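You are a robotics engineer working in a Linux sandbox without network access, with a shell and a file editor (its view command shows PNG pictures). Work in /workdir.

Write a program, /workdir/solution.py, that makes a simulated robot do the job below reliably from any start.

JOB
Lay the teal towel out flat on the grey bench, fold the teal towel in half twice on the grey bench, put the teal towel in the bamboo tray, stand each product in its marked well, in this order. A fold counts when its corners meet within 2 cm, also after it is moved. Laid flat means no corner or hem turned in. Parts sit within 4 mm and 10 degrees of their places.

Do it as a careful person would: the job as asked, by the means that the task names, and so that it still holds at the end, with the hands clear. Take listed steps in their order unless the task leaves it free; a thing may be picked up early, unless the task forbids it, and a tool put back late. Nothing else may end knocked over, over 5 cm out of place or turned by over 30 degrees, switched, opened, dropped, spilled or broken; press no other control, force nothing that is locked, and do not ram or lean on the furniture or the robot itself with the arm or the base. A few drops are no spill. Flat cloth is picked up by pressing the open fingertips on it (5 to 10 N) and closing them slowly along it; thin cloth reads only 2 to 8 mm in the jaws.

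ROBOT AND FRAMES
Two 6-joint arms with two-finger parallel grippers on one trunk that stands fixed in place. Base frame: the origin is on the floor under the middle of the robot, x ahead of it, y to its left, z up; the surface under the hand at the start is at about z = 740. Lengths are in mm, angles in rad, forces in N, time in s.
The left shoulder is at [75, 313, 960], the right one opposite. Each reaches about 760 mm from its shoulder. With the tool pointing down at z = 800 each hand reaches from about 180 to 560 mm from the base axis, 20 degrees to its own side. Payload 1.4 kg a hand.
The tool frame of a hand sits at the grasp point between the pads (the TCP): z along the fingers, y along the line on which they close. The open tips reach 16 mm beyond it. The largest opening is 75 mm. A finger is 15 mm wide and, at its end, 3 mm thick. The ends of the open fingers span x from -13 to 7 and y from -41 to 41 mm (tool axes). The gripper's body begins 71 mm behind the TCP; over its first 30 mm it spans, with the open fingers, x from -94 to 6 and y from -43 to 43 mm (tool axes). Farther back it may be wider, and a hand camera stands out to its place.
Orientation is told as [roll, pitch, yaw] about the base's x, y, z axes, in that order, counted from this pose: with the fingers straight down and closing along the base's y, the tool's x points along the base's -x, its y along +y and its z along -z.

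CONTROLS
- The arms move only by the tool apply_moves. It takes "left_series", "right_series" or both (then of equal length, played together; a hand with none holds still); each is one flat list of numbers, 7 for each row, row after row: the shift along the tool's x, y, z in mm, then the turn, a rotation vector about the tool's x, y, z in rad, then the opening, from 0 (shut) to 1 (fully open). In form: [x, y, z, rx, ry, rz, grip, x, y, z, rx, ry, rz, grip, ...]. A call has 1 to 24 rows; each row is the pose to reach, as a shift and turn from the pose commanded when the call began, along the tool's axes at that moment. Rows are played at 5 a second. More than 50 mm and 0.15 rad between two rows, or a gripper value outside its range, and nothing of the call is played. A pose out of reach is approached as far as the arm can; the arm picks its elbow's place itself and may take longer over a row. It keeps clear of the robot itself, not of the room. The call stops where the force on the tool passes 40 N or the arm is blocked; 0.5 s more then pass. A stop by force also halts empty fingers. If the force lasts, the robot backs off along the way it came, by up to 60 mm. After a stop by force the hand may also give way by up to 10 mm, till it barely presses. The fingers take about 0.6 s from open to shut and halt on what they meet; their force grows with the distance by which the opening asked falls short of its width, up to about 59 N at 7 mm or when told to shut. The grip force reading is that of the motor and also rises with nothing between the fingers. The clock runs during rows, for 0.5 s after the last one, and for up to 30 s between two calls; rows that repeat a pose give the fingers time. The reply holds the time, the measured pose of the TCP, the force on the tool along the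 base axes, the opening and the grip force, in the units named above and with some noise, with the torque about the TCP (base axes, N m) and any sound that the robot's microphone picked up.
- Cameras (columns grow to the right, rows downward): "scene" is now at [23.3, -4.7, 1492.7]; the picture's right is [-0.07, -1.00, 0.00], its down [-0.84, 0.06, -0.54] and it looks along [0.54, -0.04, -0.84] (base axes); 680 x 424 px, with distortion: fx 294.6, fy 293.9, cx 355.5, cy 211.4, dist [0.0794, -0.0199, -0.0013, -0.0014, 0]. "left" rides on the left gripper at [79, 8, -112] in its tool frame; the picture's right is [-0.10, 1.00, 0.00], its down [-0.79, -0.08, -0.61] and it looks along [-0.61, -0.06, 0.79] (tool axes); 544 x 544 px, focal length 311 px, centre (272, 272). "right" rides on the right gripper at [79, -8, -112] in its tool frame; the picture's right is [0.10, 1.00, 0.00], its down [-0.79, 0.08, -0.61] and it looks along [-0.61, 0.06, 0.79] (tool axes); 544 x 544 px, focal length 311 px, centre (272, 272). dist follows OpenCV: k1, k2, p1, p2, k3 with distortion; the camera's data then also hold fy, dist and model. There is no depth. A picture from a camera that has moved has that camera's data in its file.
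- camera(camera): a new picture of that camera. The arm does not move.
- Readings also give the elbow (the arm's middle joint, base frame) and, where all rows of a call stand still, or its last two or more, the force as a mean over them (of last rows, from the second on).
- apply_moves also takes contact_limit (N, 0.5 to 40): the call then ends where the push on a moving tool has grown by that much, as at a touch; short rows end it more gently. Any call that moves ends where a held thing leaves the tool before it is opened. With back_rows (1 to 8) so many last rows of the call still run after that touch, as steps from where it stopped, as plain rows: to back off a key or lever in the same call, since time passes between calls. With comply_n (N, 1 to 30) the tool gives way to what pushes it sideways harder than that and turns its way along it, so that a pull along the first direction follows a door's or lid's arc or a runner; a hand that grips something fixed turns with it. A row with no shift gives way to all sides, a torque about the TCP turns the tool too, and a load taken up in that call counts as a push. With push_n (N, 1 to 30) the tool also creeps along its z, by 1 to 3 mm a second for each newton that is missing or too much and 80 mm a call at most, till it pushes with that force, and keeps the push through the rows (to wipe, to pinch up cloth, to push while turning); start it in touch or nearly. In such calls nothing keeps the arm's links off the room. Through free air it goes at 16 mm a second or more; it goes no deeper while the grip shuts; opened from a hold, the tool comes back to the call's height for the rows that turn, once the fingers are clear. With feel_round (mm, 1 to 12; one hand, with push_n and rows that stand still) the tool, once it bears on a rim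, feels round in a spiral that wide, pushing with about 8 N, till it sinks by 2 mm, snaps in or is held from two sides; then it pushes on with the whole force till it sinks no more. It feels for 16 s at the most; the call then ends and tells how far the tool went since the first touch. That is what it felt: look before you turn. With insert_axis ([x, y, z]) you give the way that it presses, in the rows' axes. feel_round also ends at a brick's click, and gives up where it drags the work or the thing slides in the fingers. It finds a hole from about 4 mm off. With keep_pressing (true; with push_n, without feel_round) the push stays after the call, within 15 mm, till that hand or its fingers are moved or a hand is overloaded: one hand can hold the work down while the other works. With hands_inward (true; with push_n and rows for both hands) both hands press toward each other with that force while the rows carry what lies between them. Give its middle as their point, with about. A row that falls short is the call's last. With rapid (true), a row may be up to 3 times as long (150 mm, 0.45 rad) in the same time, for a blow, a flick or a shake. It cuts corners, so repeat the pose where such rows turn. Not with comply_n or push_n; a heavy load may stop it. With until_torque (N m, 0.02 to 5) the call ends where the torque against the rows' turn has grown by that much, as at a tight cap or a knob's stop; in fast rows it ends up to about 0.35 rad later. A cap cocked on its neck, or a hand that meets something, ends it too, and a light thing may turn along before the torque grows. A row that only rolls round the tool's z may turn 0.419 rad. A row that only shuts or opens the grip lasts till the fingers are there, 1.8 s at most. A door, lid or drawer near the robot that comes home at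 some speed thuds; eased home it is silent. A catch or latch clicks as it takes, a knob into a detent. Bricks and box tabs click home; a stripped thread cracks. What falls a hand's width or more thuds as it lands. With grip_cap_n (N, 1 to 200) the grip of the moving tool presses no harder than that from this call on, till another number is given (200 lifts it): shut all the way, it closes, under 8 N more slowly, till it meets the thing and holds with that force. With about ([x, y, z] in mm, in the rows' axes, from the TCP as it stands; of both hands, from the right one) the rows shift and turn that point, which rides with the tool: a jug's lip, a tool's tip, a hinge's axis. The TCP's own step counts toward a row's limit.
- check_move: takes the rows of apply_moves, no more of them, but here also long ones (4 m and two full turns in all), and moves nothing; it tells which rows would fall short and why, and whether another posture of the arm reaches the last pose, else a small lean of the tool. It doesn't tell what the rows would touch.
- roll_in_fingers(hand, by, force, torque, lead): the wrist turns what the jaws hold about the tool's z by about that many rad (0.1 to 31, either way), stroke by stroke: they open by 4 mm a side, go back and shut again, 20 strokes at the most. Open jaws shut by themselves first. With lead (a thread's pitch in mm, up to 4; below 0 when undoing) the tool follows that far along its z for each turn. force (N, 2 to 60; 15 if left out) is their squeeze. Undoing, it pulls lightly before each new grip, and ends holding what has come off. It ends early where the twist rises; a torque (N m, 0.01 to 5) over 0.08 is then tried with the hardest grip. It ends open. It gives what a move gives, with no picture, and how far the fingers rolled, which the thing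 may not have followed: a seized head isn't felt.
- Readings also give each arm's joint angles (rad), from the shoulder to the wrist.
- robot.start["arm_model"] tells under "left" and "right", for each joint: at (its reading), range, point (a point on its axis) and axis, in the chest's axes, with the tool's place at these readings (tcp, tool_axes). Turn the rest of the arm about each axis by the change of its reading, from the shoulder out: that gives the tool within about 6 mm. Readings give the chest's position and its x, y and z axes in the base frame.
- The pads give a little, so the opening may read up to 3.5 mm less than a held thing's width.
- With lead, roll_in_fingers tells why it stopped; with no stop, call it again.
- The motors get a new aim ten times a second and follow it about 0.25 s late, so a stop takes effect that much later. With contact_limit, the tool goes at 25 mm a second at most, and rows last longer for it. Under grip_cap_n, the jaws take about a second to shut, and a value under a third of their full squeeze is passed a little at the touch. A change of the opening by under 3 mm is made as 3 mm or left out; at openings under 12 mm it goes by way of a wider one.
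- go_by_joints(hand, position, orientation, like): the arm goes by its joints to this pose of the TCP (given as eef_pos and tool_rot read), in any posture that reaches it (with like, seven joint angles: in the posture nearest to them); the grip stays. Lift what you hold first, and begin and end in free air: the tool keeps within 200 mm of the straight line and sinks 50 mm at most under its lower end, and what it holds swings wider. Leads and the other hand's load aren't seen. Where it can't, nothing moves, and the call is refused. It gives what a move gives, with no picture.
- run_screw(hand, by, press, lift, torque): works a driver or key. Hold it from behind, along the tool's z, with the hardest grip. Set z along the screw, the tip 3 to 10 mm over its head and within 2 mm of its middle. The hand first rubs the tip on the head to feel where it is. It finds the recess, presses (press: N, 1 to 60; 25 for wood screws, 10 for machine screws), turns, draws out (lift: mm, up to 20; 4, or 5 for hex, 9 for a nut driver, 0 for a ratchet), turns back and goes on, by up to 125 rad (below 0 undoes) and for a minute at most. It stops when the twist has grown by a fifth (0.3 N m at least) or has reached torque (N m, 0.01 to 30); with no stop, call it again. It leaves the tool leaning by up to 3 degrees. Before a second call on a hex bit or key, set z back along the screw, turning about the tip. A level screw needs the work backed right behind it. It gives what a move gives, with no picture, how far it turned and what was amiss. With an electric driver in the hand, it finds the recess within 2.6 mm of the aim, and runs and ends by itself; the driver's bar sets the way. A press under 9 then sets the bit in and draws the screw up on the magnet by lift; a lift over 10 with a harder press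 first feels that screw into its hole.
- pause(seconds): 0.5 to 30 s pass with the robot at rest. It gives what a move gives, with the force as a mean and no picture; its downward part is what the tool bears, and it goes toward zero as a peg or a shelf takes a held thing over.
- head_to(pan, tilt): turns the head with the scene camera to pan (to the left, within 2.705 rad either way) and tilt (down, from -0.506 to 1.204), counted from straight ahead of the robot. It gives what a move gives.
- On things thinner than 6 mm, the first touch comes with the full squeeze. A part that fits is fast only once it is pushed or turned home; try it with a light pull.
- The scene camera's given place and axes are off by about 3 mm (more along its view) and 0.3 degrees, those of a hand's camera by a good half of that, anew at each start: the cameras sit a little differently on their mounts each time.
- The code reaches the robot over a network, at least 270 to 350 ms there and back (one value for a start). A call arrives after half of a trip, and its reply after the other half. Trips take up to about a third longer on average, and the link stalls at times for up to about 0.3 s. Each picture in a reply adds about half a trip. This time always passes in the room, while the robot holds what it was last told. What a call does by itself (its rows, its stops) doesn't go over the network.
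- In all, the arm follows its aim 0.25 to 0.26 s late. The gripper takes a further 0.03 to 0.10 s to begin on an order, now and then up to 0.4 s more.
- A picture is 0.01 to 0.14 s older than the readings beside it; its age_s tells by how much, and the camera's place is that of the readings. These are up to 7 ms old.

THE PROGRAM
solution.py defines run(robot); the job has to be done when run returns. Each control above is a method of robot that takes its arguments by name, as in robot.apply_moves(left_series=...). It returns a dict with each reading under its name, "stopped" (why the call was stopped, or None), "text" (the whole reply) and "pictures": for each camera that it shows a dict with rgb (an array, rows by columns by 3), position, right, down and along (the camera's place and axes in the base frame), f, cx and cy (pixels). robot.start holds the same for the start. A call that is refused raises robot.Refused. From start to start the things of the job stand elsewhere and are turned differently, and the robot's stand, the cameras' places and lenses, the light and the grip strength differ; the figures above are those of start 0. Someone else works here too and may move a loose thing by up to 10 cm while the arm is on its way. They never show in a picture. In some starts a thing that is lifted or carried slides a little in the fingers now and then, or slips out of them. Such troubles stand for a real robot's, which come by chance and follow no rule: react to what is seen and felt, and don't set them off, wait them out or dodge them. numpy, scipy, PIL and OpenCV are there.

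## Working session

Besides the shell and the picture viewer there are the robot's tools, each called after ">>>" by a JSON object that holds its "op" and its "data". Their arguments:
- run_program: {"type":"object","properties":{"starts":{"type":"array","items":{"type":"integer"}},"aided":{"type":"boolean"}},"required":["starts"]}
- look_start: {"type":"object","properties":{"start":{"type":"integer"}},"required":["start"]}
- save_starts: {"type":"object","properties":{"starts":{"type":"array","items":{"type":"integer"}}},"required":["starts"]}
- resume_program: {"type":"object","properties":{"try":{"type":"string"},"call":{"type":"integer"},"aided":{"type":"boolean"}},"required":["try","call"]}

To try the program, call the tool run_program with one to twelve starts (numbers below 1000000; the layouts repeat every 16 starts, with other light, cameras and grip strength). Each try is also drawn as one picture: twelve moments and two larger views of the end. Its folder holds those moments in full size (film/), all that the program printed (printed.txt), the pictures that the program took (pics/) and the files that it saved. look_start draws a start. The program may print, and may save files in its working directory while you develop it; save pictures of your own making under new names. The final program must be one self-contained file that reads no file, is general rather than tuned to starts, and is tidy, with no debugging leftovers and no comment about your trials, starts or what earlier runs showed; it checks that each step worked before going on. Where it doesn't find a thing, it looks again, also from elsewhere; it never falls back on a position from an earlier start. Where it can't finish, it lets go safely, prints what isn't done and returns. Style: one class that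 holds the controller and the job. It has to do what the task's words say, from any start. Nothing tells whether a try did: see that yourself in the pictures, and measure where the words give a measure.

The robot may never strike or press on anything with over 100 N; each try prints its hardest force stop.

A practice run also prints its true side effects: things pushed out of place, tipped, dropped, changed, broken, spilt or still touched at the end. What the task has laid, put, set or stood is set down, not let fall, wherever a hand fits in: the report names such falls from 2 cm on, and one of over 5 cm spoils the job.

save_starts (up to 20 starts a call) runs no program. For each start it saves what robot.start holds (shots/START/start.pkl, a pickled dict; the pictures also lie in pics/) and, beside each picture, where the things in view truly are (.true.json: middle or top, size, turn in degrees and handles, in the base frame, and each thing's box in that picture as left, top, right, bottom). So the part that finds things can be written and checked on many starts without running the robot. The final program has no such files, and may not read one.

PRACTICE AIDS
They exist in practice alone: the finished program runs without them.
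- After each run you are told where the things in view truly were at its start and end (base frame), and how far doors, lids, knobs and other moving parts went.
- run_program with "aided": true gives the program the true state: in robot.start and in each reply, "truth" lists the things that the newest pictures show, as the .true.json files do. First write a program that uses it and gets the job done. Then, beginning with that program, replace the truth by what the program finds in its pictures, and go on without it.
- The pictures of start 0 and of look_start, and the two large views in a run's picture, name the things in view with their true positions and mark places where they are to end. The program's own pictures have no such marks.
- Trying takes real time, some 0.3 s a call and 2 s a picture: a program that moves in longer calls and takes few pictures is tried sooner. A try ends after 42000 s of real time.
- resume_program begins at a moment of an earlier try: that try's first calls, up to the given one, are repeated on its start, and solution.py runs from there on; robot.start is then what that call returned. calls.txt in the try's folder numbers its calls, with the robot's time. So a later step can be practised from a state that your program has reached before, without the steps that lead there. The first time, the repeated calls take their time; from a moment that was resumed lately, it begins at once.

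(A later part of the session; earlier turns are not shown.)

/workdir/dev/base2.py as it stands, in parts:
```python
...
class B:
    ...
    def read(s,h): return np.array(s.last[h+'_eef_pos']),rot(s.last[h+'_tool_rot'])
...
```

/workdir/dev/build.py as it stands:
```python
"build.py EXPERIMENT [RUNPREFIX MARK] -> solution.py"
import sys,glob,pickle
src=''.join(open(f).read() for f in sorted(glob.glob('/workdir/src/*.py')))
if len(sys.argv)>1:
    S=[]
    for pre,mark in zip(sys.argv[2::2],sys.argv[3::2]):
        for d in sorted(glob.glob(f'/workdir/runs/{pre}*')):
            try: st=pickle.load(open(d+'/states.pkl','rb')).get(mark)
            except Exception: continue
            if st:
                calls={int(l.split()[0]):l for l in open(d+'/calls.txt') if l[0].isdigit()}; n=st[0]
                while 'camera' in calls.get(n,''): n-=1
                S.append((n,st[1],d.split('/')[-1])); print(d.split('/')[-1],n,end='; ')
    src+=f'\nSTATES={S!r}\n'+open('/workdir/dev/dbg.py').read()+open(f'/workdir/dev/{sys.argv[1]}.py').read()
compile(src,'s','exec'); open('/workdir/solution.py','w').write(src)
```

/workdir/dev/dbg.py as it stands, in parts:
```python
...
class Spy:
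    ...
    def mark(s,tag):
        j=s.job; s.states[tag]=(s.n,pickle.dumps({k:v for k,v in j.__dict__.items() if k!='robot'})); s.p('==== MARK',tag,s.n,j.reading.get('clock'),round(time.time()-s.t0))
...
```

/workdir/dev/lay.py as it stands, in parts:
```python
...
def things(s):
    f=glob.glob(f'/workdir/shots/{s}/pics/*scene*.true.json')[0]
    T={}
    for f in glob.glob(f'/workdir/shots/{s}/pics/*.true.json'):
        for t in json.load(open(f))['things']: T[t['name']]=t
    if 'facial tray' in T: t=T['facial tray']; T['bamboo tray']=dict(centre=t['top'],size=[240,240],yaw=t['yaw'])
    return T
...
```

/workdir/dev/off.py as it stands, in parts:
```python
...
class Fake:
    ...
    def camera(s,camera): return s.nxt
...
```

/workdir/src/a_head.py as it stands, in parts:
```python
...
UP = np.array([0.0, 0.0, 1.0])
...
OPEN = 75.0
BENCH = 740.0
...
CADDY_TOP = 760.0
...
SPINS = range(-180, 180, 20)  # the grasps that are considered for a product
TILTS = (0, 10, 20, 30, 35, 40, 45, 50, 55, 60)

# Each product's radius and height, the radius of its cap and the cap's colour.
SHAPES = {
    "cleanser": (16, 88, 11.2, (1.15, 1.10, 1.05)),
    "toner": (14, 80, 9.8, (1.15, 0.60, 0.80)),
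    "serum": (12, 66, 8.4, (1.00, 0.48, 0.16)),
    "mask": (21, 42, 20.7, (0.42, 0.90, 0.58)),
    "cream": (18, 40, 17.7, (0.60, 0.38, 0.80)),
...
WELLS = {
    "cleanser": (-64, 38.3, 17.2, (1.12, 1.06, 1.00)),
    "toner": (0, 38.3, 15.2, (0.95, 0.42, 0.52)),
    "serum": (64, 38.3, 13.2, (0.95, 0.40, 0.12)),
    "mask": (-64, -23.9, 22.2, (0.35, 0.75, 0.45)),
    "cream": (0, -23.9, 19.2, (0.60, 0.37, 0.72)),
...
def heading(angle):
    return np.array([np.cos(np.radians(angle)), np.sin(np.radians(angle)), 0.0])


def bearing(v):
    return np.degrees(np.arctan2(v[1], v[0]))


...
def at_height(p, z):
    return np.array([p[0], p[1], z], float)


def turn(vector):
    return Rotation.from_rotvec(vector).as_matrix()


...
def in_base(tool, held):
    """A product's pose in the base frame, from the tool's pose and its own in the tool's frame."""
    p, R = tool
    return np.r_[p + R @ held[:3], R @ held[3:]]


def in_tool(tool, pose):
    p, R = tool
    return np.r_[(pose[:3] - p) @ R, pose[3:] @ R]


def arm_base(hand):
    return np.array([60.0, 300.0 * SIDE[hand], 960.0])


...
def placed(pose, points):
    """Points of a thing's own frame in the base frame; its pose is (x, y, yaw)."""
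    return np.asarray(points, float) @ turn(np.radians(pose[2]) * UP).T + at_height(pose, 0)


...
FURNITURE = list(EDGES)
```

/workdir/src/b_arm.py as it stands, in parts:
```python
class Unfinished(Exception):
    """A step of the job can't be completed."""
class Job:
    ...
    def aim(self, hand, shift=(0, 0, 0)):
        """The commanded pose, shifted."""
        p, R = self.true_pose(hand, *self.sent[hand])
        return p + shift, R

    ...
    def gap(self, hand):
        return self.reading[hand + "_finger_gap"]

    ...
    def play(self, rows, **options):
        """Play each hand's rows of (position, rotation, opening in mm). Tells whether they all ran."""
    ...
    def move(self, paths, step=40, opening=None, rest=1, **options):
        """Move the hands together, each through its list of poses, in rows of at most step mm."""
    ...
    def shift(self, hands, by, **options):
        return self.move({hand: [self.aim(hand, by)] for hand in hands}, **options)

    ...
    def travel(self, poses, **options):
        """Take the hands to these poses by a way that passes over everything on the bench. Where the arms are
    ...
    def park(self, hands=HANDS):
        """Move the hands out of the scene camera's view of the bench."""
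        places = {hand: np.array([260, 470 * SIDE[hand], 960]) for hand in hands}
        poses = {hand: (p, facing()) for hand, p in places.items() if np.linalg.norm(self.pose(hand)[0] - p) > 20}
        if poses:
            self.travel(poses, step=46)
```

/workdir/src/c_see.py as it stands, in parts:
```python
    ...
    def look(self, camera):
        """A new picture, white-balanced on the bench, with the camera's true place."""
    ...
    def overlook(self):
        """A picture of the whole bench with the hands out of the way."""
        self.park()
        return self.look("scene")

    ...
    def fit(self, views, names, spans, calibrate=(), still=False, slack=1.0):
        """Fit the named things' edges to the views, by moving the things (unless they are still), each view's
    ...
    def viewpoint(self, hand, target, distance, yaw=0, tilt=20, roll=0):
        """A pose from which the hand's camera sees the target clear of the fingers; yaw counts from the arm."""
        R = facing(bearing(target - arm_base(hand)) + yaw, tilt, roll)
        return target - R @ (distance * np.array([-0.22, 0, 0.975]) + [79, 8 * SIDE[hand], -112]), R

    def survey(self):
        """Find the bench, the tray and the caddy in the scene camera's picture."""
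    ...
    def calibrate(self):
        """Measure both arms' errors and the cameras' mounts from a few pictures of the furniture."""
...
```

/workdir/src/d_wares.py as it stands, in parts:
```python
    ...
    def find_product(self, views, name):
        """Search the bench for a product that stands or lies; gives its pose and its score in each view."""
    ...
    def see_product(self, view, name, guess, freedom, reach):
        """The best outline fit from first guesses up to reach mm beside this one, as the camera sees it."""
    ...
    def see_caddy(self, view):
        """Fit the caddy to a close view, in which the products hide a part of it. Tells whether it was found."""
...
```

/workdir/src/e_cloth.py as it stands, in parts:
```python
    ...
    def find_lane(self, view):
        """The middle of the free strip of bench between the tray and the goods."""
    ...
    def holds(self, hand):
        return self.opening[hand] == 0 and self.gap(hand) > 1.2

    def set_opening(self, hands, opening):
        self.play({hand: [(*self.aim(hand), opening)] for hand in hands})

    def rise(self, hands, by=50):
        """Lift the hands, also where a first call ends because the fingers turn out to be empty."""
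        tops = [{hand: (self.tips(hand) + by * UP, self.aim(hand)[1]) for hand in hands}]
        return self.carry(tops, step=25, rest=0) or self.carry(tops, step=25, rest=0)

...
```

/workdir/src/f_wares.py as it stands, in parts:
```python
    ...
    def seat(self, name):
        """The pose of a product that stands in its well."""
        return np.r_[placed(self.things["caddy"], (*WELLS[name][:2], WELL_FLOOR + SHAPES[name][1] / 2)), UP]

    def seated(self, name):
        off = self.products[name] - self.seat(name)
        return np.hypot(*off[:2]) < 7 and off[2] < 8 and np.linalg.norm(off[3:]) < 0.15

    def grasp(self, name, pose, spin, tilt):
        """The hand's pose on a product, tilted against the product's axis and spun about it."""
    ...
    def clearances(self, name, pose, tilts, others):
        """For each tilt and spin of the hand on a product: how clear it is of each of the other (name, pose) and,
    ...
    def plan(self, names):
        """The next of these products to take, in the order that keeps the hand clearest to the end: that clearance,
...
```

```bash
cd /workdir; cat > src/g_place.py <<'E'

    def destination(self, name, tilt):
        """The pose in which a product held at this tilt is put down, the hand's orientation there, and whether that
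        is in its well. If the hand can't get there, it is a free spot from which the product can be taken anew."""
        def clear(pose, tilts):
            return self.clearances(name, pose, tilts, list(self.products.items())).min(2)

        radius, height = SHAPES[name][:2]
        pose = self.seat(name)
        direct = clear(pose, [tilt]).max() > TIGHT - 3
        if not direct:
            spot = max(((x, self.lane + y) for x in (380, 450) for y in (70, 10)), key=lambda spot: min(
                120, *(np.linalg.norm(other[:2] - spot) for other in self.products.values())))
            onward = clear(pose, TILTS).max(1)
            poses = [np.r_[spot, BENCH + radius, heading(angle)] for angle in range(0, 360, 30)]
            pose = max([np.r_[spot, BENCH + height / 2, UP]] + poses, key=lambda pose: min(
                clear(pose, [tilt]).max(), np.minimum(clear(pose, TILTS).max(1), onward).max()))
        return pose, self.grasp(name, pose, SPINS[clear(pose, [tilt]).argmax()], tilt)[1], direct

    # -------------------------------------------------------------- handling the products

    def view_from(self, target, *angles):
        self.travel({"left": self.viewpoint("left", target, *angles)}, opening=OPEN)
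        return self.look("left")

    def survey_products(self):
        """Find the caddy and the products, each product in two pictures of the left hand's camera if possible."""
        views = [self.survey()]
        if not self.products:
            goods = np.median([self.find_product(views, name)[0][:3] for name in SHAPES], 0)
            views += [self.view_from(goods, *angles) for angles in NEAR_VIEWS]
            views += [self.view_from(at_height(self.things["caddy"], CADDY_TOP), *angles) for angles in FAR_VIEWS]
            self.robot.p('RECAL', self.fit(views, FURNITURE, (14, 8, 5, 3, 2, 2), ["left"]).round(2).tolist())
        for name in SHAPES:
            pose, scores = self.find_product(views, name)
            for i in range(3):
                if (scores[1:] > 0.12).sum() >= 2:
                    break
                far = np.linalg.norm((pose[:3] - arm_base("left"))[:2]) > 480
                views.append(self.view_from(pose[:3], *(FAR_VIEWS if far else NEAR_VIEWS)[(len(views) - 1) % 3]))
                pose, scores = self.find_product(views, name)
            self.products[name] = np.r_[pose[:3], UP] if pose[5] > 0.99 else pose
            self.robot.found(name, pose, scores)

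    def lower(self, point, goal, tolerance):
        """Lower a point that rides with the left hand to a goal. Each step adds what the joints' friction has held
        back, but none goes up, as that would turn the friction round. Tells whether nothing was in the way."""
        for _ in range(7):
            p, R = self.pose("left")
            error = goal - p - R @ point
            if np.linalg.norm(self.aim("left")[0] - p) > 18:
                return False
            if np.hypot(*error[:2]) < tolerance and error[2] > -1.5:
                break
            if not self.shift(["left"], np.minimum(error, (99, 99, 0)), step=10):
                return False
        return True

    def sight(self, name, reach):
        """Correct the pose of the product that is about to be taken. Tells whether it was found there."""
        guess = self.products[name]
        freedom = np.diag([5] * 3 + [0.005 if guess[5] == 1 else 0.1] * 3)
        pose, score = self.see_product(self.look("left"), name, guess, freedom, (reach, reach))
        self.robot.p('SIGHT', name, pose - guess, round(score, 2))
        self.products[name] = np.r_[pose[:3], UP] if pose[5] > 0.99 else pose
        return score > 0.3

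    def pick(self, name, spin, tilt):
        """Take a product and lift it. Gives its pose in the tool's frame, or None."""
        radius, height = SHAPES[name][:2]
        p, R = self.grasp(name, self.products[name], spin, tilt)
        above = self.products[name][2] + max(radius, height / 2 * self.products[name][5]) - p[2] + 25
        if not self.travel({"left": (p + above * UP, R)}, opening=2 * radius + 18):
            return None
        if not self.sight(name, 12) or self.seated(name):
            return None
        p, R = self.grasp(name, self.products[name], spin, tilt)
        self.move({"left": [(p + (above - 4) * UP, R)]}, rest=0)
        for check in (True, False):
            if not self.lower(np.zeros(3), p, 1.5) or check and not self.sight(name, 0):
                return None
            p = self.grasp(name, self.products[name], spin, tilt)[0]
        self.play({"left": [(*self.aim("left"), 0)] * 4}, grip_cap_n=GRIP)
        held = in_tool(self.pose("left"), self.products[name]) * [1, 0, 1, 1, 0, 1]
        if abs(self.gap("left") - 2 * radius + 1.5) > 3.5:
            self.set_opening(["left"], 2 * radius + 18)
            return None
        self.shift(["left"], 60 * UP, step=12)
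        return held if self.holds("left") else None

    def see_held(self, view, name, held):
        """How a product lies in the fingers now, in the tool's frame; it may have slid or swung in them."""
        p, R = view["tool"]
        guess = in_base((p, R), held)
        pivot = np.r_[np.cross(R[:, 1], guess[:3] - p), np.cross(R[:, 1], guess[3:])]
        best = (None, -1)
        for angle in (0, 0.15, -0.15, 0.3, -0.3):
            freedom = np.r_[np.c_[R.T * [[4], [1.5], [4]], np.zeros((3, 3))], [pivot * (0.06 if angle else 0.015)],
                            [np.r_[0, 0, 0, R[:, 1] / 100]]]
            pose, score = self.see_product(view, name, in_base((p, turn(angle * R[:, 1]) @ R), held), freedom, (0, 12))
            best = max(best, (pose, score - 0.06 * bool(angle)), key=lambda fit: fit[1])
        self.products[name] = best[0]
        self.robot.p('HELD', in_tool((p, R), best[0]) - held, round(best[1], 2))
        return in_tool((p, R), best[0])

    def approach(self, name, held, aside):
        """Bring the held product to just above its well, by the camera. Gives its pose in the tool's frame and the
        point that its foot is aimed at, or None for that if something has changed and it has to begin again."""
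        for above in (20, 3):
            view = self.look("left")
            before, held = held, self.see_held(view, name, held)
            if not self.see_caddy(view):
                self.survey()
                return held, None
            if np.linalg.norm(held[3:] - before[3:]) > 0.06:
                return held, None
            if above == 3 and np.linalg.norm(held - before) < 3:
                held = (held + before) / 2
            foot = held[:3] - SHAPES[name][1] / 2 * held[3:]
            (p, R), (seen_p, seen_R) = self.pose("left"), view["tool"]
            well = at_height(self.seat(name), CADDY_TOP)
            self.robot.note(name, seen_p + seen_R @ foot - well, seen_R @ held[3:], held, view["share"], view["slack"])
            well += p + R @ foot - seen_p - seen_R @ foot + placed((0, 0, bearing(-R[:, 0])), (*aside, 0))
            if not self.lower(foot, well + above * UP, 0.4 if above == 3 else 2):
                return held, None
        return held, well

    def place(self, name, held):
        """Stand the held product in its well, or else put it down elsewhere. Tells whether it is in the well."""
        radius, height = SHAPES[name][:2]
        inside = False
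        for aside in ((0, 0), (0, 0), (1.8, 0), (-1.8, 0), (0, 1.5), (0, -1.5), (3.5, 0), (-3.5, 0), (0, 0)):
            pose, R, direct = self.destination(name, np.degrees(np.arctan2(-held[3], -held[5])))
            self.travel({"left": (pose[:3] - R @ held[:3] + 58 * UP, R)}, step=30)
            if not self.holds("left"):
                return False
            if not direct:
                held = self.see_held(self.look("left"), name, held)
                self.lower(held[:3], pose[:3] + 3 * UP, 3)
                self.shift(["left"], -8 * UP, step=3)
                break
            held, well = self.approach(name, held, aside)
            if well is not None:
                self.robot.note(name)
                self.shift(["left"], -20 * UP, step=3)
                depth = well[2] - in_base(self.pose("left"), held)[2] + height / 2
                self.robot.p('DEPTH', depth)
                inside = depth > 7 and self.holds("left")
                if inside:
                    break
        self.set_opening(["left"], 2 * radius + 18)
        self.shift(["left"], 70 * UP, step=15)
        self.products[name] = pose
        return inside

    def stand_products(self):
        """Stand every product in its well."""
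        tries = dict.fromkeys(SHAPES, 0)
        while True:
            self.survey_products()
            if all(map(self.seated, SHAPES)):
                return
            waiting = [name for name in SHAPES if not self.seated(name) and tries[name] < 6]
            if not waiting:
                raise Unfinished("not in its well: " + ", ".join(name for name in SHAPES if not self.seated(name)))
            while waiting:
                clear, name, spin, tilt = self.plan(waiting)
                if clear < TIGHT:
                    table = self.clearances(name, self.products[name], ANY_TILTS, list(self.products.items())).min(2)
                    tilt, spin = ANY_TILTS[table.max(1).argmax()], SPINS[table.max(0).argmax()]
                self.robot.p('PLAN', name, clear, spin, tilt)
                tries[name] += 1
                waiting.remove(name)
                held = self.pick(name, spin, tilt)
                ok = held is not None and self.place(name, held)
                self.robot.done(name, tilt, ok)
                if not ok:
                    self.rise(["left"], 70)
                    break
E
python3 - <<'E'
p='/workdir/src/a_head.py'; s=open(p).read()
s=s.replace('''TILTS = (0, 10, 20, 30, 35, 40, 45, 50, 55, 60)
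''','''TILTS = (0, 10, 20, 30, 35, 40, 45, 50, 55, 60)
ANY_TILTS = range(-130, 131, 10)
TIGHT = -10         # the least clearance of a grasp that is tried
GRIP = 25           # N
# The hand camera's views of things near the left arm and far from it: distance, yaw, tilt and roll.
NEAR_VIEWS = [(260, 70, 20, 0), (260, 0, 20, 0), (260, -70, 20, 0)]
FAR_VIEWS = [(280, -60, 20, 30), (340, 0, 35, 0), (280, 60, 20, -30)]
''')
open(p,'w').write(s)
E
cat > dev/x14.py <<'E'
SHOW_TOWEL=False
def tru(s,name):
    t=next(t for k,t in s.truth.items() if 'small '+name in k); c=s.truth['facial caddy']
    return np.array(t['centre'])-placed([*c['centre'][:2],c['yaw']],(*WELLS[name][:2],CADDY_TOP+SHAPES[name][1]/2)),t['tilt']
def hooks(j,s):
    def note(name,off=None,axis=None,held=None,share=None,slack=None):
        t,tilt=tru(s,name)
        if off is None: s.p('PLUNGE',t,tilt); s.__dict__['tries']=s.__dict__.get('tries',0)+1; return
        mid=off+SHAPES[name][1]/2*(axis-UP)
        s.p('NOTE',name,'foot',off,'true',t,'ERR',mid-t,'tilt',round(np.degrees(np.arccos(min(1,axis[2]))),1),tilt,'held',held[:3],round(share,2),slack[:3],np.degrees(slack[3:]),j.things['caddy'])
    def found(name,pose,scores):
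        t=next(t for k,t in s.truth.items() if 'small '+name in k)
        s.p('FOUND',name,pose[:3]-t['centre'],round(np.degrees(np.arccos(pose[5]))),t['tilt'],scores.round(2).tolist())
    def done(name,tilt,ok):
        t,a=tru(s,name); good=abs(t[2]+14)<2 and a<5
        print(name[:2],s.__dict__.pop('tries',0),*([] if ok and good else [ok,t.round(),a]),end='|'); s.mark('done '+name)
    s.__dict__.update(note=note,found=found,done=done)
def main(j,s):
    hooks(j,s)
    if not STATE:
        s.p('cal',j.calibrate().round(2).tolist(),j.things); j.lane=j.find_lane(j.overlook()); s.mark('cal')
    j.stand_products(); j.park()
E
python3 dev/build.py x14
```

```text
(no output)
```

>>> {"op": "run_program", "data": {"starts": [0,3,4,5,6,9,10,13], "aided": true}}

```text
start 0: the program ran to its end; ended at 1634 s after 566 calls; force stops 0; side effects: none; picture: runs/058_start0/film.png
truly, at the start (base frame, mm): teal towel middle [404.0, 1.0, 758.0], its own corners [[280.0, -23.0, 743.0], [403.0, -98.0, 743.0], [526.0, -28.0, 743.0], [370.0, 110.0, 743.0]], 35% lying open; grey bench top [600.0, -55.0, 740.0], turned -90.0 degrees; facial tray top [399.0, -414.0, 745.0], turned -112.0 degrees; facial caddy middle [657.0, 210.0, 750.0], turned 38.0 degrees; small cleanser bottle middle [473.0, 266.0, 792.0], turned -85.0 degrees; small toner bottle middle [478.0, 198.0, 788.0], turned -85.0 degrees; small serum bottle middle [467.0, 334.0, 781.0], turned -85.0 degrees; small mask jar middle [410.0, 193.0, 769.0], turned -85.0 degrees; small cream jar middle [399.0, 328.0, 768.0], turned -85.0 degrees; small eye gel vial middle [405.0, 261.0, 776.0], turned -85.0 degrees; goods board middle [439.0, 263.0, 744.0], turned -85.0 degrees; bamboo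 tray middle [399.0, -414.0, 751.0], turned -112.0 degrees
truly, at the end (base frame, mm): teal towel middle [400.0, -6.0, 752.0], its own corners [[274.0, -71.0, 744.0], [402.0, -113.0, 743.0], [558.0, 0.0, 743.0], [329.0, 116.0, 743.0]], 45% lying open; grey bench top [600.0, -55.0, 740.0], turned -90.0 degrees; facial tray top [399.0, -414.0, 745.0], turned -112.0 degrees; facial caddy middle [657.0, 210.0, 750.0], turned 38.0 degrees; small cleanser bottle middle [473.0, 266.0, 792.0], turned -85.0 degrees; small toner bottle middle [448.0, 30.0, 760.0], turned 98.0 degrees; small serum bottle middle [686.0, 279.0, 779.0], turned -33.0 degrees; small mask jar middle [623.0, 152.0, 767.0], turned -79.0 degrees; small cream jar middle [673.0, 190.0, 766.0], turned -80.0 degrees; small eye gel vial middle [724.0, 230.0, 774.0], turned -85.0 degrees; goods board middle [439.0, 263.0, 744.0], turned -85.0 degrees; bamboo tray middle [399.0, -414.0, 751.0], turned -112.0 degrees
ey 1|cr 1|se 1|to 0 False [-281. -231.  -33.] 96|cr 0 False [  1.  -1. -14.] 0|to 0 False [-276. -235.  -35.] 92|ma 1|cl 0 False [-110.   65.  -12.] 0|cl 0 False [-110.   65.  -12.] 0|cl 0 False [-110.   65.  -12.] 0|cr 0 False [  1.  -1. -14.] 0|cl 0 False [-110.   65.  -12.] 0|cl 0 False [-110.   65.  -12.] 0|cl 0 False [-110.   65.  -12.] 0|ey 0 False [  2.  -1. -14.] 0|ey 0 False [  2.  -1. -14.] 0|ey 0 False [  2.  -1. -14.] 0|ey 0 False [  2.  -1. -14.] 0|ey 0 False [  2.  -1. -14.] 0|to 0 False [-183. -211.  -38.] 101|to 0 False [-181. -217.  -40.] 96|se 0 False [  2.  -1. -14.] 0|se 0 False [  2.  -1. -14.] 0|se 0 False [  2.  -1. -14.] 0|cr 0 False [  1.  -1. -14.] 0|se 0 False [  2.  -1. -14.] 0|se 0 False [  2.  -1. -14.] 0|to 0 False [-184. -211.  -40.] 96|to 0 False [-185. -212.  -40.]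 96|EXC Unfinished('not in its well: cleanser, toner, eye gel')

start 3: the program ran to its end; ended at 2209 s after 875 calls; force stops 0; side effects: none; picture: runs/058_start3/film.png
truly, at the start (base frame, mm): teal towel middle [404.0, 1.0, 758.0], its own corners [[280.0, -23.0, 743.0], [403.0, -98.0, 743.0], [526.0, -28.0, 743.0], [370.0, 110.0, 743.0]], 35% lying open; grey bench top [600.0, -55.0, 740.0], turned -90.0 degrees; facial tray top [434.0, -433.0, 745.0], turned -121.0 degrees; facial caddy middle [641.0, 126.0, 750.0], turned -130.0 degrees; small cleanser bottle middle [475.0, 276.0, 792.0], turned -84.0 degrees; small toner bottle middle [482.0, 208.0, 788.0], turned -84.0 degrees; small serum bottle middle [467.0, 343.0, 781.0], turned -84.0 degrees; small mask jar middle [415.0, 201.0, 769.0], turned -84.0 degrees; small cream jar middle [399.0, 336.0, 768.0], turned -84.0 degrees; small eye gel vial middle [407.0, 268.0, 776.0], turned -84.0 degrees; goods board middle [441.0, 272.0, 744.0], turned -84.0 degrees
truly, at the end (base frame, mm): teal towel middle [404.0, 1.0, 758.0], its own corners [[280.0, -23.0, 743.0], [403.0, -98.0, 743.0], [526.0, -28.0, 743.0], [370.0, 110.0, 743.0]], 35% lying open; grey bench top [600.0, -55.0, 740.0], turned -90.0 degrees; facial tray top [434.0, -433.0, 745.0], turned -121.0 degrees; facial caddy middle [650.0, 125.0, 750.0], turned -132.0 degrees; small cleanser bottle middle [723.0, 146.0, 790.0], turned -94.0 degrees; small toner bottle middle [678.0, 97.0, 786.0], turned -70.0 degrees; small serum bottle middle [635.0, 51.0, 779.0], turned -175.0 degrees; small mask jar middle [675.0, 186.0, 767.0], turned -87.0 degrees; small cream jar middle [634.0, 141.0, 766.0], turned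 -64.0 degrees; small eye gel vial middle [437.0, 471.0, 749.0], turned -88.0 degrees; goods board middle [441.0, 272.0, 744.0], turned -84.0 degrees; bamboo tray middle [434.0, -433.0, 751.0], turned -121.0 degrees
ma 1|cr 1|cl 3|to 1|se 1|ey 2|ma 0 False [  1.   0. -14.] 0|cl 0 False [  2.   1. -14.] 0|cl 0 False [  2.   1. -14.] 0|cl 0 False [  2.   1. -14.] 0|cl 0 False [  2.   1. -14.] 0|cl 0 False [  2.   1. -14.] 0|ey 0 False [-189.  373.  -39.] 90|se 0 False [-262.  351.  -41.] 90|ma 0 False [ -1.  -1. -14.] 0|se 0 False [-262.  351.  -41.] 90|ma 0 False [ -1.  -1. -14.] 0|ma 0 False [  1.  -2. -14.] 0|ey 0 False [-152.  378.  -39.] 90|ma 0 False [ -0.  -3. -14.] 0|ey 0 False [-152.  378.  -39.] 90|ey 0 False [-152.  378.  -39.] 90|ey 0 False [-152.  378.  -39.] 90|se 1|se 0 False [  0.  -1. -14.] 0|se 0 False [  0.  -1. -14.] 0|cr 1|to 0 False [ -1.  -0. -14.] 0|cr 1|to 1|cr 1|to 0 False [ -0.  -1. -14.] 0|cr 1|to 0 False [ -0.  -2. -14.] 0|cr 2|to 0 False [ -0.  -2. -14.] 0|EXC Unfinished('not in its well: cleanser, toner, serum, mask, cream, eye gel')

start 4: the program ran to its end; ended at 308 s after 147 calls; force stops 0; side effects: none; picture: runs/058_start4/film.png
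truly, at the start (base frame, mm): teal towel middle [404.0, 1.0, 758.0], its own corners [[280.0, -23.0, 743.0], [403.0, -98.0, 743.0], [526.0, -28.0, 743.0], [370.0, 110.0, 743.0]], 35% lying open; grey bench top [600.0, -55.0, 740.0], turned -90.0 degrees; facial tray top [365.0, -434.0, 745.0], turned -77.0 degrees; facial caddy middle [647.0, 181.0, 750.0], turned 169.0 degrees; small cleanser bottle middle [468.0, 219.0, 792.0], turned -97.0 degrees; small toner bottle middle [460.0, 152.0, 788.0], turned -97.0 degrees; small serum bottle middle [477.0, 287.0, 781.0], turned -97.0 degrees; small mask jar middle [392.0, 160.0, 769.0], turned -97.0 degrees; small cream jar middle [409.0, 295.0, 768.0], turned -97.0 degrees; small eye gel vial middle [401.0, 228.0, 776.0], turned -97.0 degrees; goods board middle [435.0, 223.0, 744.0], turned -97.0 degrees
truly, at the end (base frame, mm): teal towel middle [404.0, 1.0, 758.0], its own corners [[280.0, -23.0, 743.0], [403.0, -98.0, 743.0], [526.0, -28.0, 743.0], [370.0, 110.0, 743.0]], 35% lying open; grey bench top [600.0, -55.0, 740.0], turned -90.0 degrees; facial tray top [365.0, -434.0, 745.0], turned -77.0 degrees; facial caddy middle [647.0, 181.0, 750.0], turned 169.0 degrees; small cleanser bottle middle [704.0, 133.0, 790.0], turned -120.0 degrees; small toner bottle middle [641.0, 144.0, 786.0], turned -113.0 degrees; small serum bottle middle [577.0, 155.0, 779.0], turned -112.0 degrees; small mask jar middle [715.0, 192.0, 767.0], turned -101.0 degrees; small cream jar middle [652.0, 203.0, 766.0], turned -106.0 degrees; small eye gel vial middle [589.0, 217.0, 774.0], turned -112.0 degrees; bamboo tray middle [365.0, -434.0, 751.0], turned -77.0 degrees; goods board middle [435.0, 223.0, 744.0], turned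 -97.0 degrees
cl 0 False [-235.   88.  -12.] 0|ma 1|cl 1|cr 1|se 1|to 1|ey 1|EXC Unfinished("the caddy isn't to be seen")

start 5: the program ran to its end; ended at 336 s after 158 calls; force stops 0; side effects: none; picture: runs/058_start5/film.png
truly, at the start (base frame, mm): teal towel middle [404.0, 1.0, 758.0], its own corners [[280.0, -23.0, 743.0], [403.0, -98.0, 743.0], [526.0, -28.0, 743.0], [370.0, 110.0, 743.0]], 35% lying open; grey bench top [600.0, -55.0, 740.0], turned -90.0 degrees; facial tray top [400.0, -438.0, 745.0], turned -100.0 degrees; facial caddy middle [677.0, 196.0, 750.0], turned 147.0 degrees; small cleanser bottle middle [485.0, 214.0, 792.0], turned -98.0 degrees; small toner bottle middle [476.0, 147.0, 788.0], turned -98.0 degrees; small serum bottle middle [495.0, 282.0, 781.0], turned -98.0 degrees; small mask jar middle [408.0, 157.0, 769.0], turned -98.0 degrees; small cream jar middle [427.0, 291.0, 768.0], turned -98.0 degrees; small eye gel vial middle [418.0, 224.0, 776.0], turned -98.0 degrees; goods board middle [452.0, 219.0, 744.0], turned -98.0 degrees; bamboo tray middle [400.0, -438.0, 751.0], turned -100.0 degrees
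truly, at the end (base frame, mm): teal towel middle [404.0, 1.0, 758.0], its own corners [[280.0, -23.0, 743.0], [403.0, -98.0, 743.0], [526.0, -28.0, 743.0], [370.0, 110.0, 743.0]], 35% lying open; grey bench top [600.0, -55.0, 740.0], turned -90.0 degrees; facial tray top [400.0, -438.0, 745.0], turned -100.0 degrees; facial caddy middle [678.0, 195.0, 750.0], turned 147.0 degrees; small cleanser bottle middle [710.0, 128.0, 790.0], turned -99.0 degrees; small toner bottle middle [659.0, 164.0, 786.0], turned -111.0 degrees; small serum bottle middle [604.0, 198.0, 779.0], turned -106.0 degrees; small mask jar middle [745.0, 181.0, 767.0], turned -108.0 degrees; small cream jar middle [693.0, 216.0, 766.0], turned -178.0 degrees; small eye gel vial middle [639.0, 251.0, 774.0], turned -91.0 degrees; bamboo tray middle [400.0, -438.0, 751.0], turned -100.0 degrees; goods board middle [452.0, 219.0, 744.0], turned -98.0 degrees
cl 1|ma 1|cr 0 False [-220.   37.  -12.] 0|ey 1|cr 1|se 1|to 1|EXC Unfinished("the caddy isn't to be seen")

start 6: the program ran to its end; ended at 424 s after 201 calls; force stops 0; side effects: facial serum is still touched; picture: runs/058_start6/film.png
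truly, at the start (base frame, mm): teal towel middle [404.0, 1.0, 758.0], its own corners [[280.0, -23.0, 743.0], [403.0, -98.0, 743.0], [526.0, -28.0, 743.0], [370.0, 110.0, 743.0]], 35% lying open; grey bench top [600.0, -55.0, 740.0], turned -90.0 degrees; facial tray top [407.0, -380.0, 745.0], turned -73.0 degrees; facial caddy middle [656.0, 152.0, 750.0], turned 155.0 degrees; small cleanser bottle middle [472.0, 240.0, 792.0], turned -99.0 degrees; small toner bottle middle [461.0, 173.0, 788.0], turned -99.0 degrees; small serum bottle middle [482.0, 307.0, 781.0], turned -99.0 degrees; small mask jar middle [394.0, 183.0, 769.0], turned -99.0 degrees; small cream jar middle [415.0, 318.0, 768.0], turned -99.0 degrees; small eye gel vial middle [405.0, 250.0, 776.0], turned -99.0 degrees; bamboo tray middle [407.0, -380.0, 751.0], turned -73.0 degrees; goods board middle [438.0, 245.0, 744.0], turned -99.0 degrees
truly, at the end (base frame, mm): teal towel middle [404.0, 1.0, 758.0], its own corners [[280.0, -23.0, 743.0], [403.0, -98.0, 743.0], [526.0, -28.0, 743.0], [370.0, 110.0, 743.0]], 35% lying open; grey bench top [600.0, -55.0, 740.0], turned -90.0 degrees; facial tray top [407.0, -380.0, 745.0], turned -73.0 degrees; facial caddy middle [657.0, 151.0, 750.0], turned 155.0 degrees; small cleanser bottle middle [699.0, 88.0, 790.0], turned -109.0 degrees; small toner bottle middle [642.0, 117.0, 786.0], turned -118.0 degrees; small serum bottle middle [259.0, 470.0, 962.0], turned -98.0 degrees; small mask jar middle [725.0, 146.0, 767.0], turned -113.0 degrees; small cream jar middle [668.0, 173.0, 766.0], turned -113.0 degrees; small eye gel vial middle [609.0, 198.0, 774.0], turned -101.0 degrees; bamboo tray middle [407.0, -380.0, 751.0], turned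 -73.0 degrees; goods board middle [438.0, 245.0, 744.0], turned -99.0 degrees
ma 1|cl 1|ey 1|cr 1|to 1|se 1|EXC Unfinished("the caddy isn't to be seen")

start 9: the program ran to its end; ended at 1103 s after 385 calls; force stops 0; side effects: none; picture: runs/058_start9/film.png
truly, at the start (base frame, mm): teal towel middle [404.0, -49.0, 758.0], its own corners [[280.0, -73.0, 743.0], [403.0, -148.0, 743.0], [526.0, -78.0, 743.0], [370.0, 60.0, 743.0]], 35% lying open; grey bench top [600.0, -105.0, 740.0], turned -90.0 degrees; facial tray top [383.0, -418.0, 745.0], turned -87.0 degrees; facial caddy middle [637.0, 105.0, 750.0], turned -6.0 degrees; small cleanser bottle middle [482.0, 204.0, 792.0], turned -89.0 degrees; small toner bottle middle [483.0, 136.0, 788.0], turned -89.0 degrees; small serum bottle middle [480.0, 272.0, 781.0], turned -89.0 degrees; small mask jar middle [415.0, 135.0, 769.0], turned -89.0 degrees; small cream jar middle [412.0, 271.0, 768.0], turned -89.0 degrees; small eye gel vial middle [414.0, 203.0, 776.0], turned -89.0 degrees; bamboo tray middle [383.0, -418.0, 751.0], turned -87.0 degrees; goods board middle [448.0, 204.0, 744.0], turned -89.0 degrees
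truly, at the end (base frame, mm): teal towel middle [404.0, -49.0, 758.0], its own corners [[280.0, -73.0, 743.0], [403.0, -148.0, 743.0], [526.0, -78.0, 743.0], [370.0, 60.0, 743.0]], 35% lying open; grey bench top [600.0, -105.0, 740.0], turned -90.0 degrees; facial tray top [383.0, -418.0, 745.0], turned -87.0 degrees; facial caddy middle [638.0, 105.0, 750.0], turned -6.0 degrees; small cleanser bottle middle [580.0, 149.0, 790.0], turned -73.0 degrees; small toner bottle middle [643.0, 142.0, 786.0], turned -142.0 degrees; small serum bottle middle [706.0, 134.0, 779.0], turned -78.0 degrees; small mask jar middle [573.0, 89.0, 767.0], turned -87.0 degrees; small cream jar middle [636.0, 79.0, 766.0], turned -83.0 degrees; small eye gel vial middle [699.0, 74.0, 774.0], turned -114.0 degrees; goods board middle [448.0, 204.0, 744.0], turned -89.0 degrees; bamboo tray middle [383.0, -418.0, 751.0], turned -87.0 degrees
ey 1|se 1|cr 1|ma 1|to 1|cl 1|ey 0 False [ -0.  -1. -14.] 0|cl 0 False [  2.  -1. -14.] 0|ey 0 False [ -0.  -1. -14.] 0|cl 0 False [  2.  -1. -14.] 0|ey 0 False [ -0.  -1. -14.] 0|ey 0 False [ -0.  -1. -14.] 0|ey 0 False [ -0.  -1. -14.] 0|se 0 False [  0.  -2. -14.] 0|se 0 False [  0.  -2. -14.] 0|cr 0 False [  0.  -2. -14.] 0|cl 0 False [  2.  -1. -14.] 0|cr 0 False [  0.  -2. -14.] 0|cl 0 False [  2.  -1. -14.] 0|cr 0 False [  0.  -2. -14.] 0|cl 0 False [  2.  -1. -14.] 0|se 0 False [  0.  -2. -14.] 0|EXC Unfinished('not in its well: cleanser, eye gel')

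start 10: the program ran to its end; ended at 1227 s after 484 calls; force stops 0; side effects: none; picture: runs/058_start10/film.png
truly, at the start (base frame, mm): teal towel middle [404.0, 1.0, 758.0], its own corners [[280.0, -23.0, 743.0], [403.0, -98.0, 743.0], [526.0, -28.0, 743.0], [370.0, 110.0, 743.0]], 35% lying open; grey bench top [600.0, -55.0, 740.0], turned -90.0 degrees; facial tray top [419.0, -454.0, 745.0], turned -70.0 degrees; facial caddy middle [663.0, 120.0, 750.0], turned -77.0 degrees; small cleanser bottle middle [473.0, 244.0, 792.0], turned -85.0 degrees; small toner bottle middle [478.0, 176.0, 788.0], turned -85.0 degrees; small serum bottle middle [452.0, 385.0, 752.0], turned -176.0 degrees; small mask jar middle [411.0, 170.0, 769.0], turned -85.0 degrees; small cream jar middle [399.0, 306.0, 768.0], turned -85.0 degrees; small eye gel vial middle [405.0, 238.0, 776.0], turned -85.0 degrees; goods board middle [439.0, 241.0, 744.0], turned -85.0 degrees; bamboo tray middle [419.0, -454.0, 751.0], turned -70.0 degrees
truly, at the end (base frame, mm): teal towel middle [404.0, 1.0, 758.0], its own corners [[280.0, -23.0, 743.0], [403.0, -98.0, 743.0], [526.0, -28.0, 743.0], [370.0, 110.0, 743.0]], 35% lying open; grey bench top [600.0, -55.0, 740.0], turned -90.0 degrees; facial tray top [419.0, -454.0, 745.0], turned -70.0 degrees; facial caddy middle [666.0, 119.0, 750.0], turned -76.0 degrees; small cleanser bottle middle [689.0, 191.0, 790.0], turned -107.0 degrees; small toner bottle middle [704.0, 128.0, 786.0], turned -142.0 degrees; small serum bottle middle [452.0, 385.0, 752.0], turned -176.0 degrees; small mask jar middle [629.0, 175.0, 767.0], turned -137.0 degrees; small cream jar middle [644.0, 112.0, 766.0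], turned -104.0 degrees; small eye gel vial middle [659.0, 50.0, 774.0], turned -118.0 degrees; bamboo tray middle [419.0, -454.0, 751.0], turned -70.0 degrees; goods board middle [439.0, 241.0, 744.0], turned -85.0 degrees
to 1|se 0 False [-263.  319.  -41.] 90|se 0 False [-263.  319.  -41.] 90|se 0 False [-263.  319.  -41.] 90|ey 2|cr 1|ma 1|cl 0 False [-215.   54.  -12.] 0|se 0 False [-267.  319.  -41.] 90|se 0 False [-267.  319.  -41.] 90|se 0 False [-267.  319.  -41.] 90|cl 1|cl 0 False [  1.   1. -14.] 0|cl 0 False [  1.   1. -14.] 0|cl 0 False [  1.   1. -14.] 0|cl 0 False [  1.   1. -14.] 0|cr 0 False [  1.  -1. -14.] 0|ey 0 False [  1.  -1. -14.] 0|cr 0 False [  1.  -1. -14.] 0|cr 0 False [  1.  -1. -14.] 0|cr 0 False [  1.  -1. -14.] 0|ey 0 False [  1.  -1. -14.] 0|cr 0 False [  1.  -1. -14.] 0|EXC Unfinished('not in its well: cleanser, serum')

start 13: the program ran to its end; ended at 2031 s after 821 calls; force stops 0; side effects: none; picture: runs/058_start13/film.png
truly, at the start (base frame, mm): teal towel middle [404.0, 101.0, 758.0], its own corners [[280.0, 77.0, 743.0], [403.0, 2.0, 743.0], [526.0, 72.0, 743.0], [370.0, 210.0, 743.0]], 35% lying open; grey bench top [600.0, 45.0, 740.0], turned -90.0 degrees; facial tray top [360.0, -261.0, 745.0], turned -110.0 degrees; facial caddy middle [668.0, 263.0, 750.0], turned 71.0 degrees; small cleanser bottle middle [466.0, 339.0, 792.0], turned -94.0 degrees; small toner bottle middle [461.0, 271.0, 788.0], turned -94.0 degrees; small serum bottle middle [471.0, 407.0, 781.0], turned -94.0 degrees; small mask jar middle [393.0, 276.0, 769.0], turned -94.0 degrees; small cream jar middle [373.0, 459.0, 764.0], turned 179.0 degrees; small eye gel vial middle [398.0, 344.0, 776.0], turned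 -94.0 degrees; bamboo tray middle [360.0, -261.0, 751.0], turned -110.0 degrees; goods board middle [432.0, 341.0, 744.0], turned -94.0 degrees
truly, at the end (base frame, mm): teal towel middle [404.0, 101.0, 758.0], its own corners [[280.0, 77.0, 743.0], [403.0, 2.0, 743.0], [526.0, 72.0, 743.0], [370.0, 210.0, 743.0]], 35% lying open; grey bench top [600.0, 45.0, 740.0], turned -90.0 degrees; facial tray top [360.0, -261.0, 745.0], turned -110.0 degrees; facial caddy middle [672.0, 261.0, 750.0], turned 71.0 degrees; small cleanser bottle middle [534.0, 383.0, 759.0], turned -112.0 degrees; small toner bottle middle [638.0, 274.0, 786.0], turned -118.0 degrees; small serum bottle middle [659.0, 335.0, 779.0], turned -27.0 degrees; small mask jar middle [675.0, 193.0, 767.0], turned -140.0 degrees; small cream jar middle [696.0, 252.0, 766.0], turned 171.0 degrees; small eye gel vial middle [717.0, 313.0, 774.0], turned -81.0 degrees; goods board middle [432.0, 341.0, 744.0], turned -94.0 degrees; bamboo tray middle [360.0, -261.0, 751.0], turned -110.0 degrees
ey 1|cr 0 False [-319.  204.  -16.] 18|ey 0 False [  2.  -1. -14.] 0|ey 0 False [  2.  -1. -14.] 0|ma 1|ey 0 False [  2.  -2. -14.] 0|cl 0 False [-146.  124.  -12.] 0|ey 0 False [  2.   0. -14.] 0|cr 0 False [-319.  205.  -16.] 18|ey 0 False [  2.   0. -14.] 0|cr 0 False [-319.  205.  -16.] 18|cr 0 False [-319.  205.  -16.] 18|cr 0 False [-319.  205.  -16.] 18|cr 3|se 1|to 1|cl 1|cl 0 False [-296.  226.  -48.] 90|ma 0 False [  2.   0. -14.] 0|ma 0 False [  2.   0. -14.] 0|ma 0 False [  2.   0. -14.] 0|ma 0 False [  2.   0. -14.] 0|ma 0 False [  2.   0. -14.] 0|to 1|cl 1|se 0 False [  2.   1. -14.] 0|cl 0 False [-81. 169. -45.] 98|to 1|cl 0 False [-80. 169. -45.] 98|to 2|se 0 False [  1.   1. -14.] 0|to 1|se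 0 False [  2.   1. -14.] 0|to 1|se 0 False [  2.   1. -14.] 0|se 0 False [  2.   1. -14.] 0|EXC Unfinished('not in its well: cleanser, toner, serum, mask, cream, eye gel')
```

```bash
cd /workdir; for s in 4 5 6; do echo == $s; grep -h -E "^(RECAL|PLAN|SIGHT|DEPTH|PLUNGE)|>>" runs/058_start$s/out.txt | cut -c1-150 | sed -E 's/([0-9]\.[0-9])[0-9]+/\1/g; s/ +/ /g' | tr '\n' ';' | sed 's/PLAN/\nPLAN/g'; echo; done
```

```text
== 4
RECAL [0.9, 0.9, 0.9, 0.9, 0.9, 0.9, 0.9];
PLAN cleanser -99.0 -180 -130; >> ['left hand out of reach, approached as far as the arm can: row 14 (row 14: the arm is stretched; short by 18.0 mm and 0.0 rad)']; >> ['left hand out of reach, approached as far as the arm can: row 9 (row 9: the arm is stretched; short by 19.0 mm and 0.0 rad)']; >> ['left hand out of reach, approached as far as the arm can: row 9 (row 9: the arm is stretched; short by 19.0 mm and 0.0 rad)'];
PLAN mask 2.6 20 45;SIGHT mask [ 0.8 -1.2 -0.6 -0. -0. -0. ] 0.5;SIGHT mask [-0.6 -0.1 -0.2 -0. -0. -0. ] 0.5;PLUNGE [-3.4 0.8 4. ] 6;DEPTH 12.5;
PLAN cleanser 12.3 0 55;SIGHT cleanser [ 0.9 -1.7 1.5 0. 0. -0. ] 0.3;SIGHT cleanser [-1.1 0.1 -1.1 -0. 0. -0. ] 0.4;PLUNGE [1.5 0.8 3. ] 2;DEPTH 13.8;
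PLAN cream 13.4 0 35;SIGHT cream [ 0.1 0.7 0.3 -0. -0. -0. ] 0.5;SIGHT cream [-0. -0.2 -0.2 -0. 0. -0. ] 0.5;PLUNGE [-0.6 -1.5 -0. ] 1;DEPTH 13.2;
PLAN serum 14.1 0 20;SIGHT serum [-1. 0.6 1.6 -0. -0. -0. ] 0.6;SIGHT serum [ 0.2 -0.3 -0.9 -0. -0. -0. ] 0.6;PLUNGE [ 0.1 -0.6 2. ] 1;DEPTH 13.8;
PLAN toner 13.4 20 35;SIGHT toner [-0.8 -0.6 1.3 -0. 0. -0. ] 0.7;SIGHT toner [ 0.1 -0.3 -1.1 -0. -0. -0. ] 0.6;PLUNGE [ 0.3 0.6 -1. ] 1;DEPTH 13.5;
PLAN eye gel 14.1 20 20;SIGHT eye gel [-0.5 0.4 1.6 -0. -0. -0. ] 0.6;SIGHT eye gel [-0. 0.1 -0.8 -0. -0. -0. ] 0.6;PLUNGE [1.3 0.3 2. ] 0;DEPTH 12.4;
== 5
RECAL [0.9, 0.9, 0.9, 0.8, 0.9, 0.9, 1.0];
PLAN cleanser 12.4 0 55;SIGHT cleanser [-0.6 0.2 2.1 0. 0. -0. ] 0.3;SIGHT cleanser [-0.9 -0.3 -0.8 -0. 0. -0. ] 0.4;PLUNGE [ 0.2 -1. 5. ] 1;DEPTH 15.1;
PLAN mask -5.2 20 50;SIGHT mask [-1.2 1.4 1.2 -0. 0. -0. ] 0.5;SIGHT mask [ 0.4 1. 0.1 -0. 0. -0. ] 0.5;PLUNGE [-2.7 -0.2 -3. ] 7;DEPTH 12.6;
PLAN cream 12.9 0 45;SIGHT cream [-5.9 -5.4 -5.3 0. 0. -0. ] 0.2;
PLAN eye gel 13.7 20 30;SIGHT eye gel [-1.5 -1. 1.5 -0. -0. -0. ] 0.6;SIGHT eye gel [-0.8 0.5 0.3 -0. 0. -0. ] 0.6;PLUNGE [0.7 0.1 0. ] 0;DEPTH 14.1;
PLAN cream 11.9 60 45;SIGHT cream [-1. 0.5 1.4 0. -0. -0. ] 0.5;SIGHT cream [-0.6 -0.9 0.4 -0. -0. -0. ] 0.5;PLUNGE [ 1. -0. -1.] 0;DEPTH 13.4;
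PLAN serum 13.7 0 30;SIGHT serum [-2.3 0.2 3.6 -0. -0. -0. ] 0.5;SIGHT serum [ 0.1 0.6 -0.3 -0. -0. -0. ] 0.6;PLUNGE [0.5 0.3 2. ] 0;DEPTH 13.8;
PLAN toner 13.2 20 40;SIGHT toner [-0.7 1.7 1.4 -0. 0. -0. ] 0.6;SIGHT toner [ 0.3 0.6 -0.2 -0. -0. -0. ] 0.5;PLUNGE [-1.1 0.1 2. ] 2;DEPTH 13.9;
== 6
RECAL [0.9, 0.9, 0.9, 0.8, 0.9, 0.9, 0.9];
PLAN mask 0.1 20 50;SIGHT mask [-3.4 2.5 1. -0. -0. -0. ] 0.5;SIGHT mask [ 1.2 0.2 -0.7 -0. -0. -0. ] 0.4;PLUNGE [-2.1 1.4 -3. ] 6;DEPTH 12.5;
PLAN cleanser 10.7 0 55;SIGHT cleanser [-3.4 0.7 1. -0. 0. -0. ] 0.4;SIGHT cleanser [ 1.5 0.2 -2.1 -0. 0. -0. ] 0.3;PLUNGE [-0.8 -1.2 -2. ] 2;DEPTH 14.4;
PLAN eye gel 13.7 0 30;SIGHT eye gel [-1.8 0.3 0.6 -0. 0. -0. ] 0.6;SIGHT eye gel [-0.7 0. 0.3 -0. -0. -0. ] 0.6;PLUNGE [-1.1 -1.7 -3. ] 1;DEPTH 13.6;
PLAN cream 13.2 0 40;SIGHT cream [-2.1 -0.3 -0.6 -0. 0. -0. ] 0.5;SIGHT cream [-0.5 -1.1 0.2 -0. 0. -0. ] 0.5;PLUNGE [-0.1 0.3 0. ] 1;DEPTH 13.4;
PLAN toner 13.1 20 40;SIGHT toner [-2.3 0.8 1.6 -0. -0. -0. ] 0.6;SIGHT toner [ 0.4 -0.4 -0.4 -0. -0. -0. ] 0.5;PLUNGE [1.2 0.7 3. ] 0;DEPTH 14.2;
PLAN serum 13.6 0 30;SIGHT serum [-2.4 -0.1 1.8 -0. 0. -0. ] 0.6;SIGHT serum [-0.4 -0.9 -0.1 -0. -0. -0. ] 0.6;PLUNGE [ 1.2 -0.3 1. ] 0;DEPTH 13.8;
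PLAN serum 13.6 0 30;SIGHT serum [-2.6 0.2 2.9 -0. 0. -0. ] 0.3;SIGHT serum [-2.4 -0.5 1.7 -0. -0. -0. ] 0.3;
```

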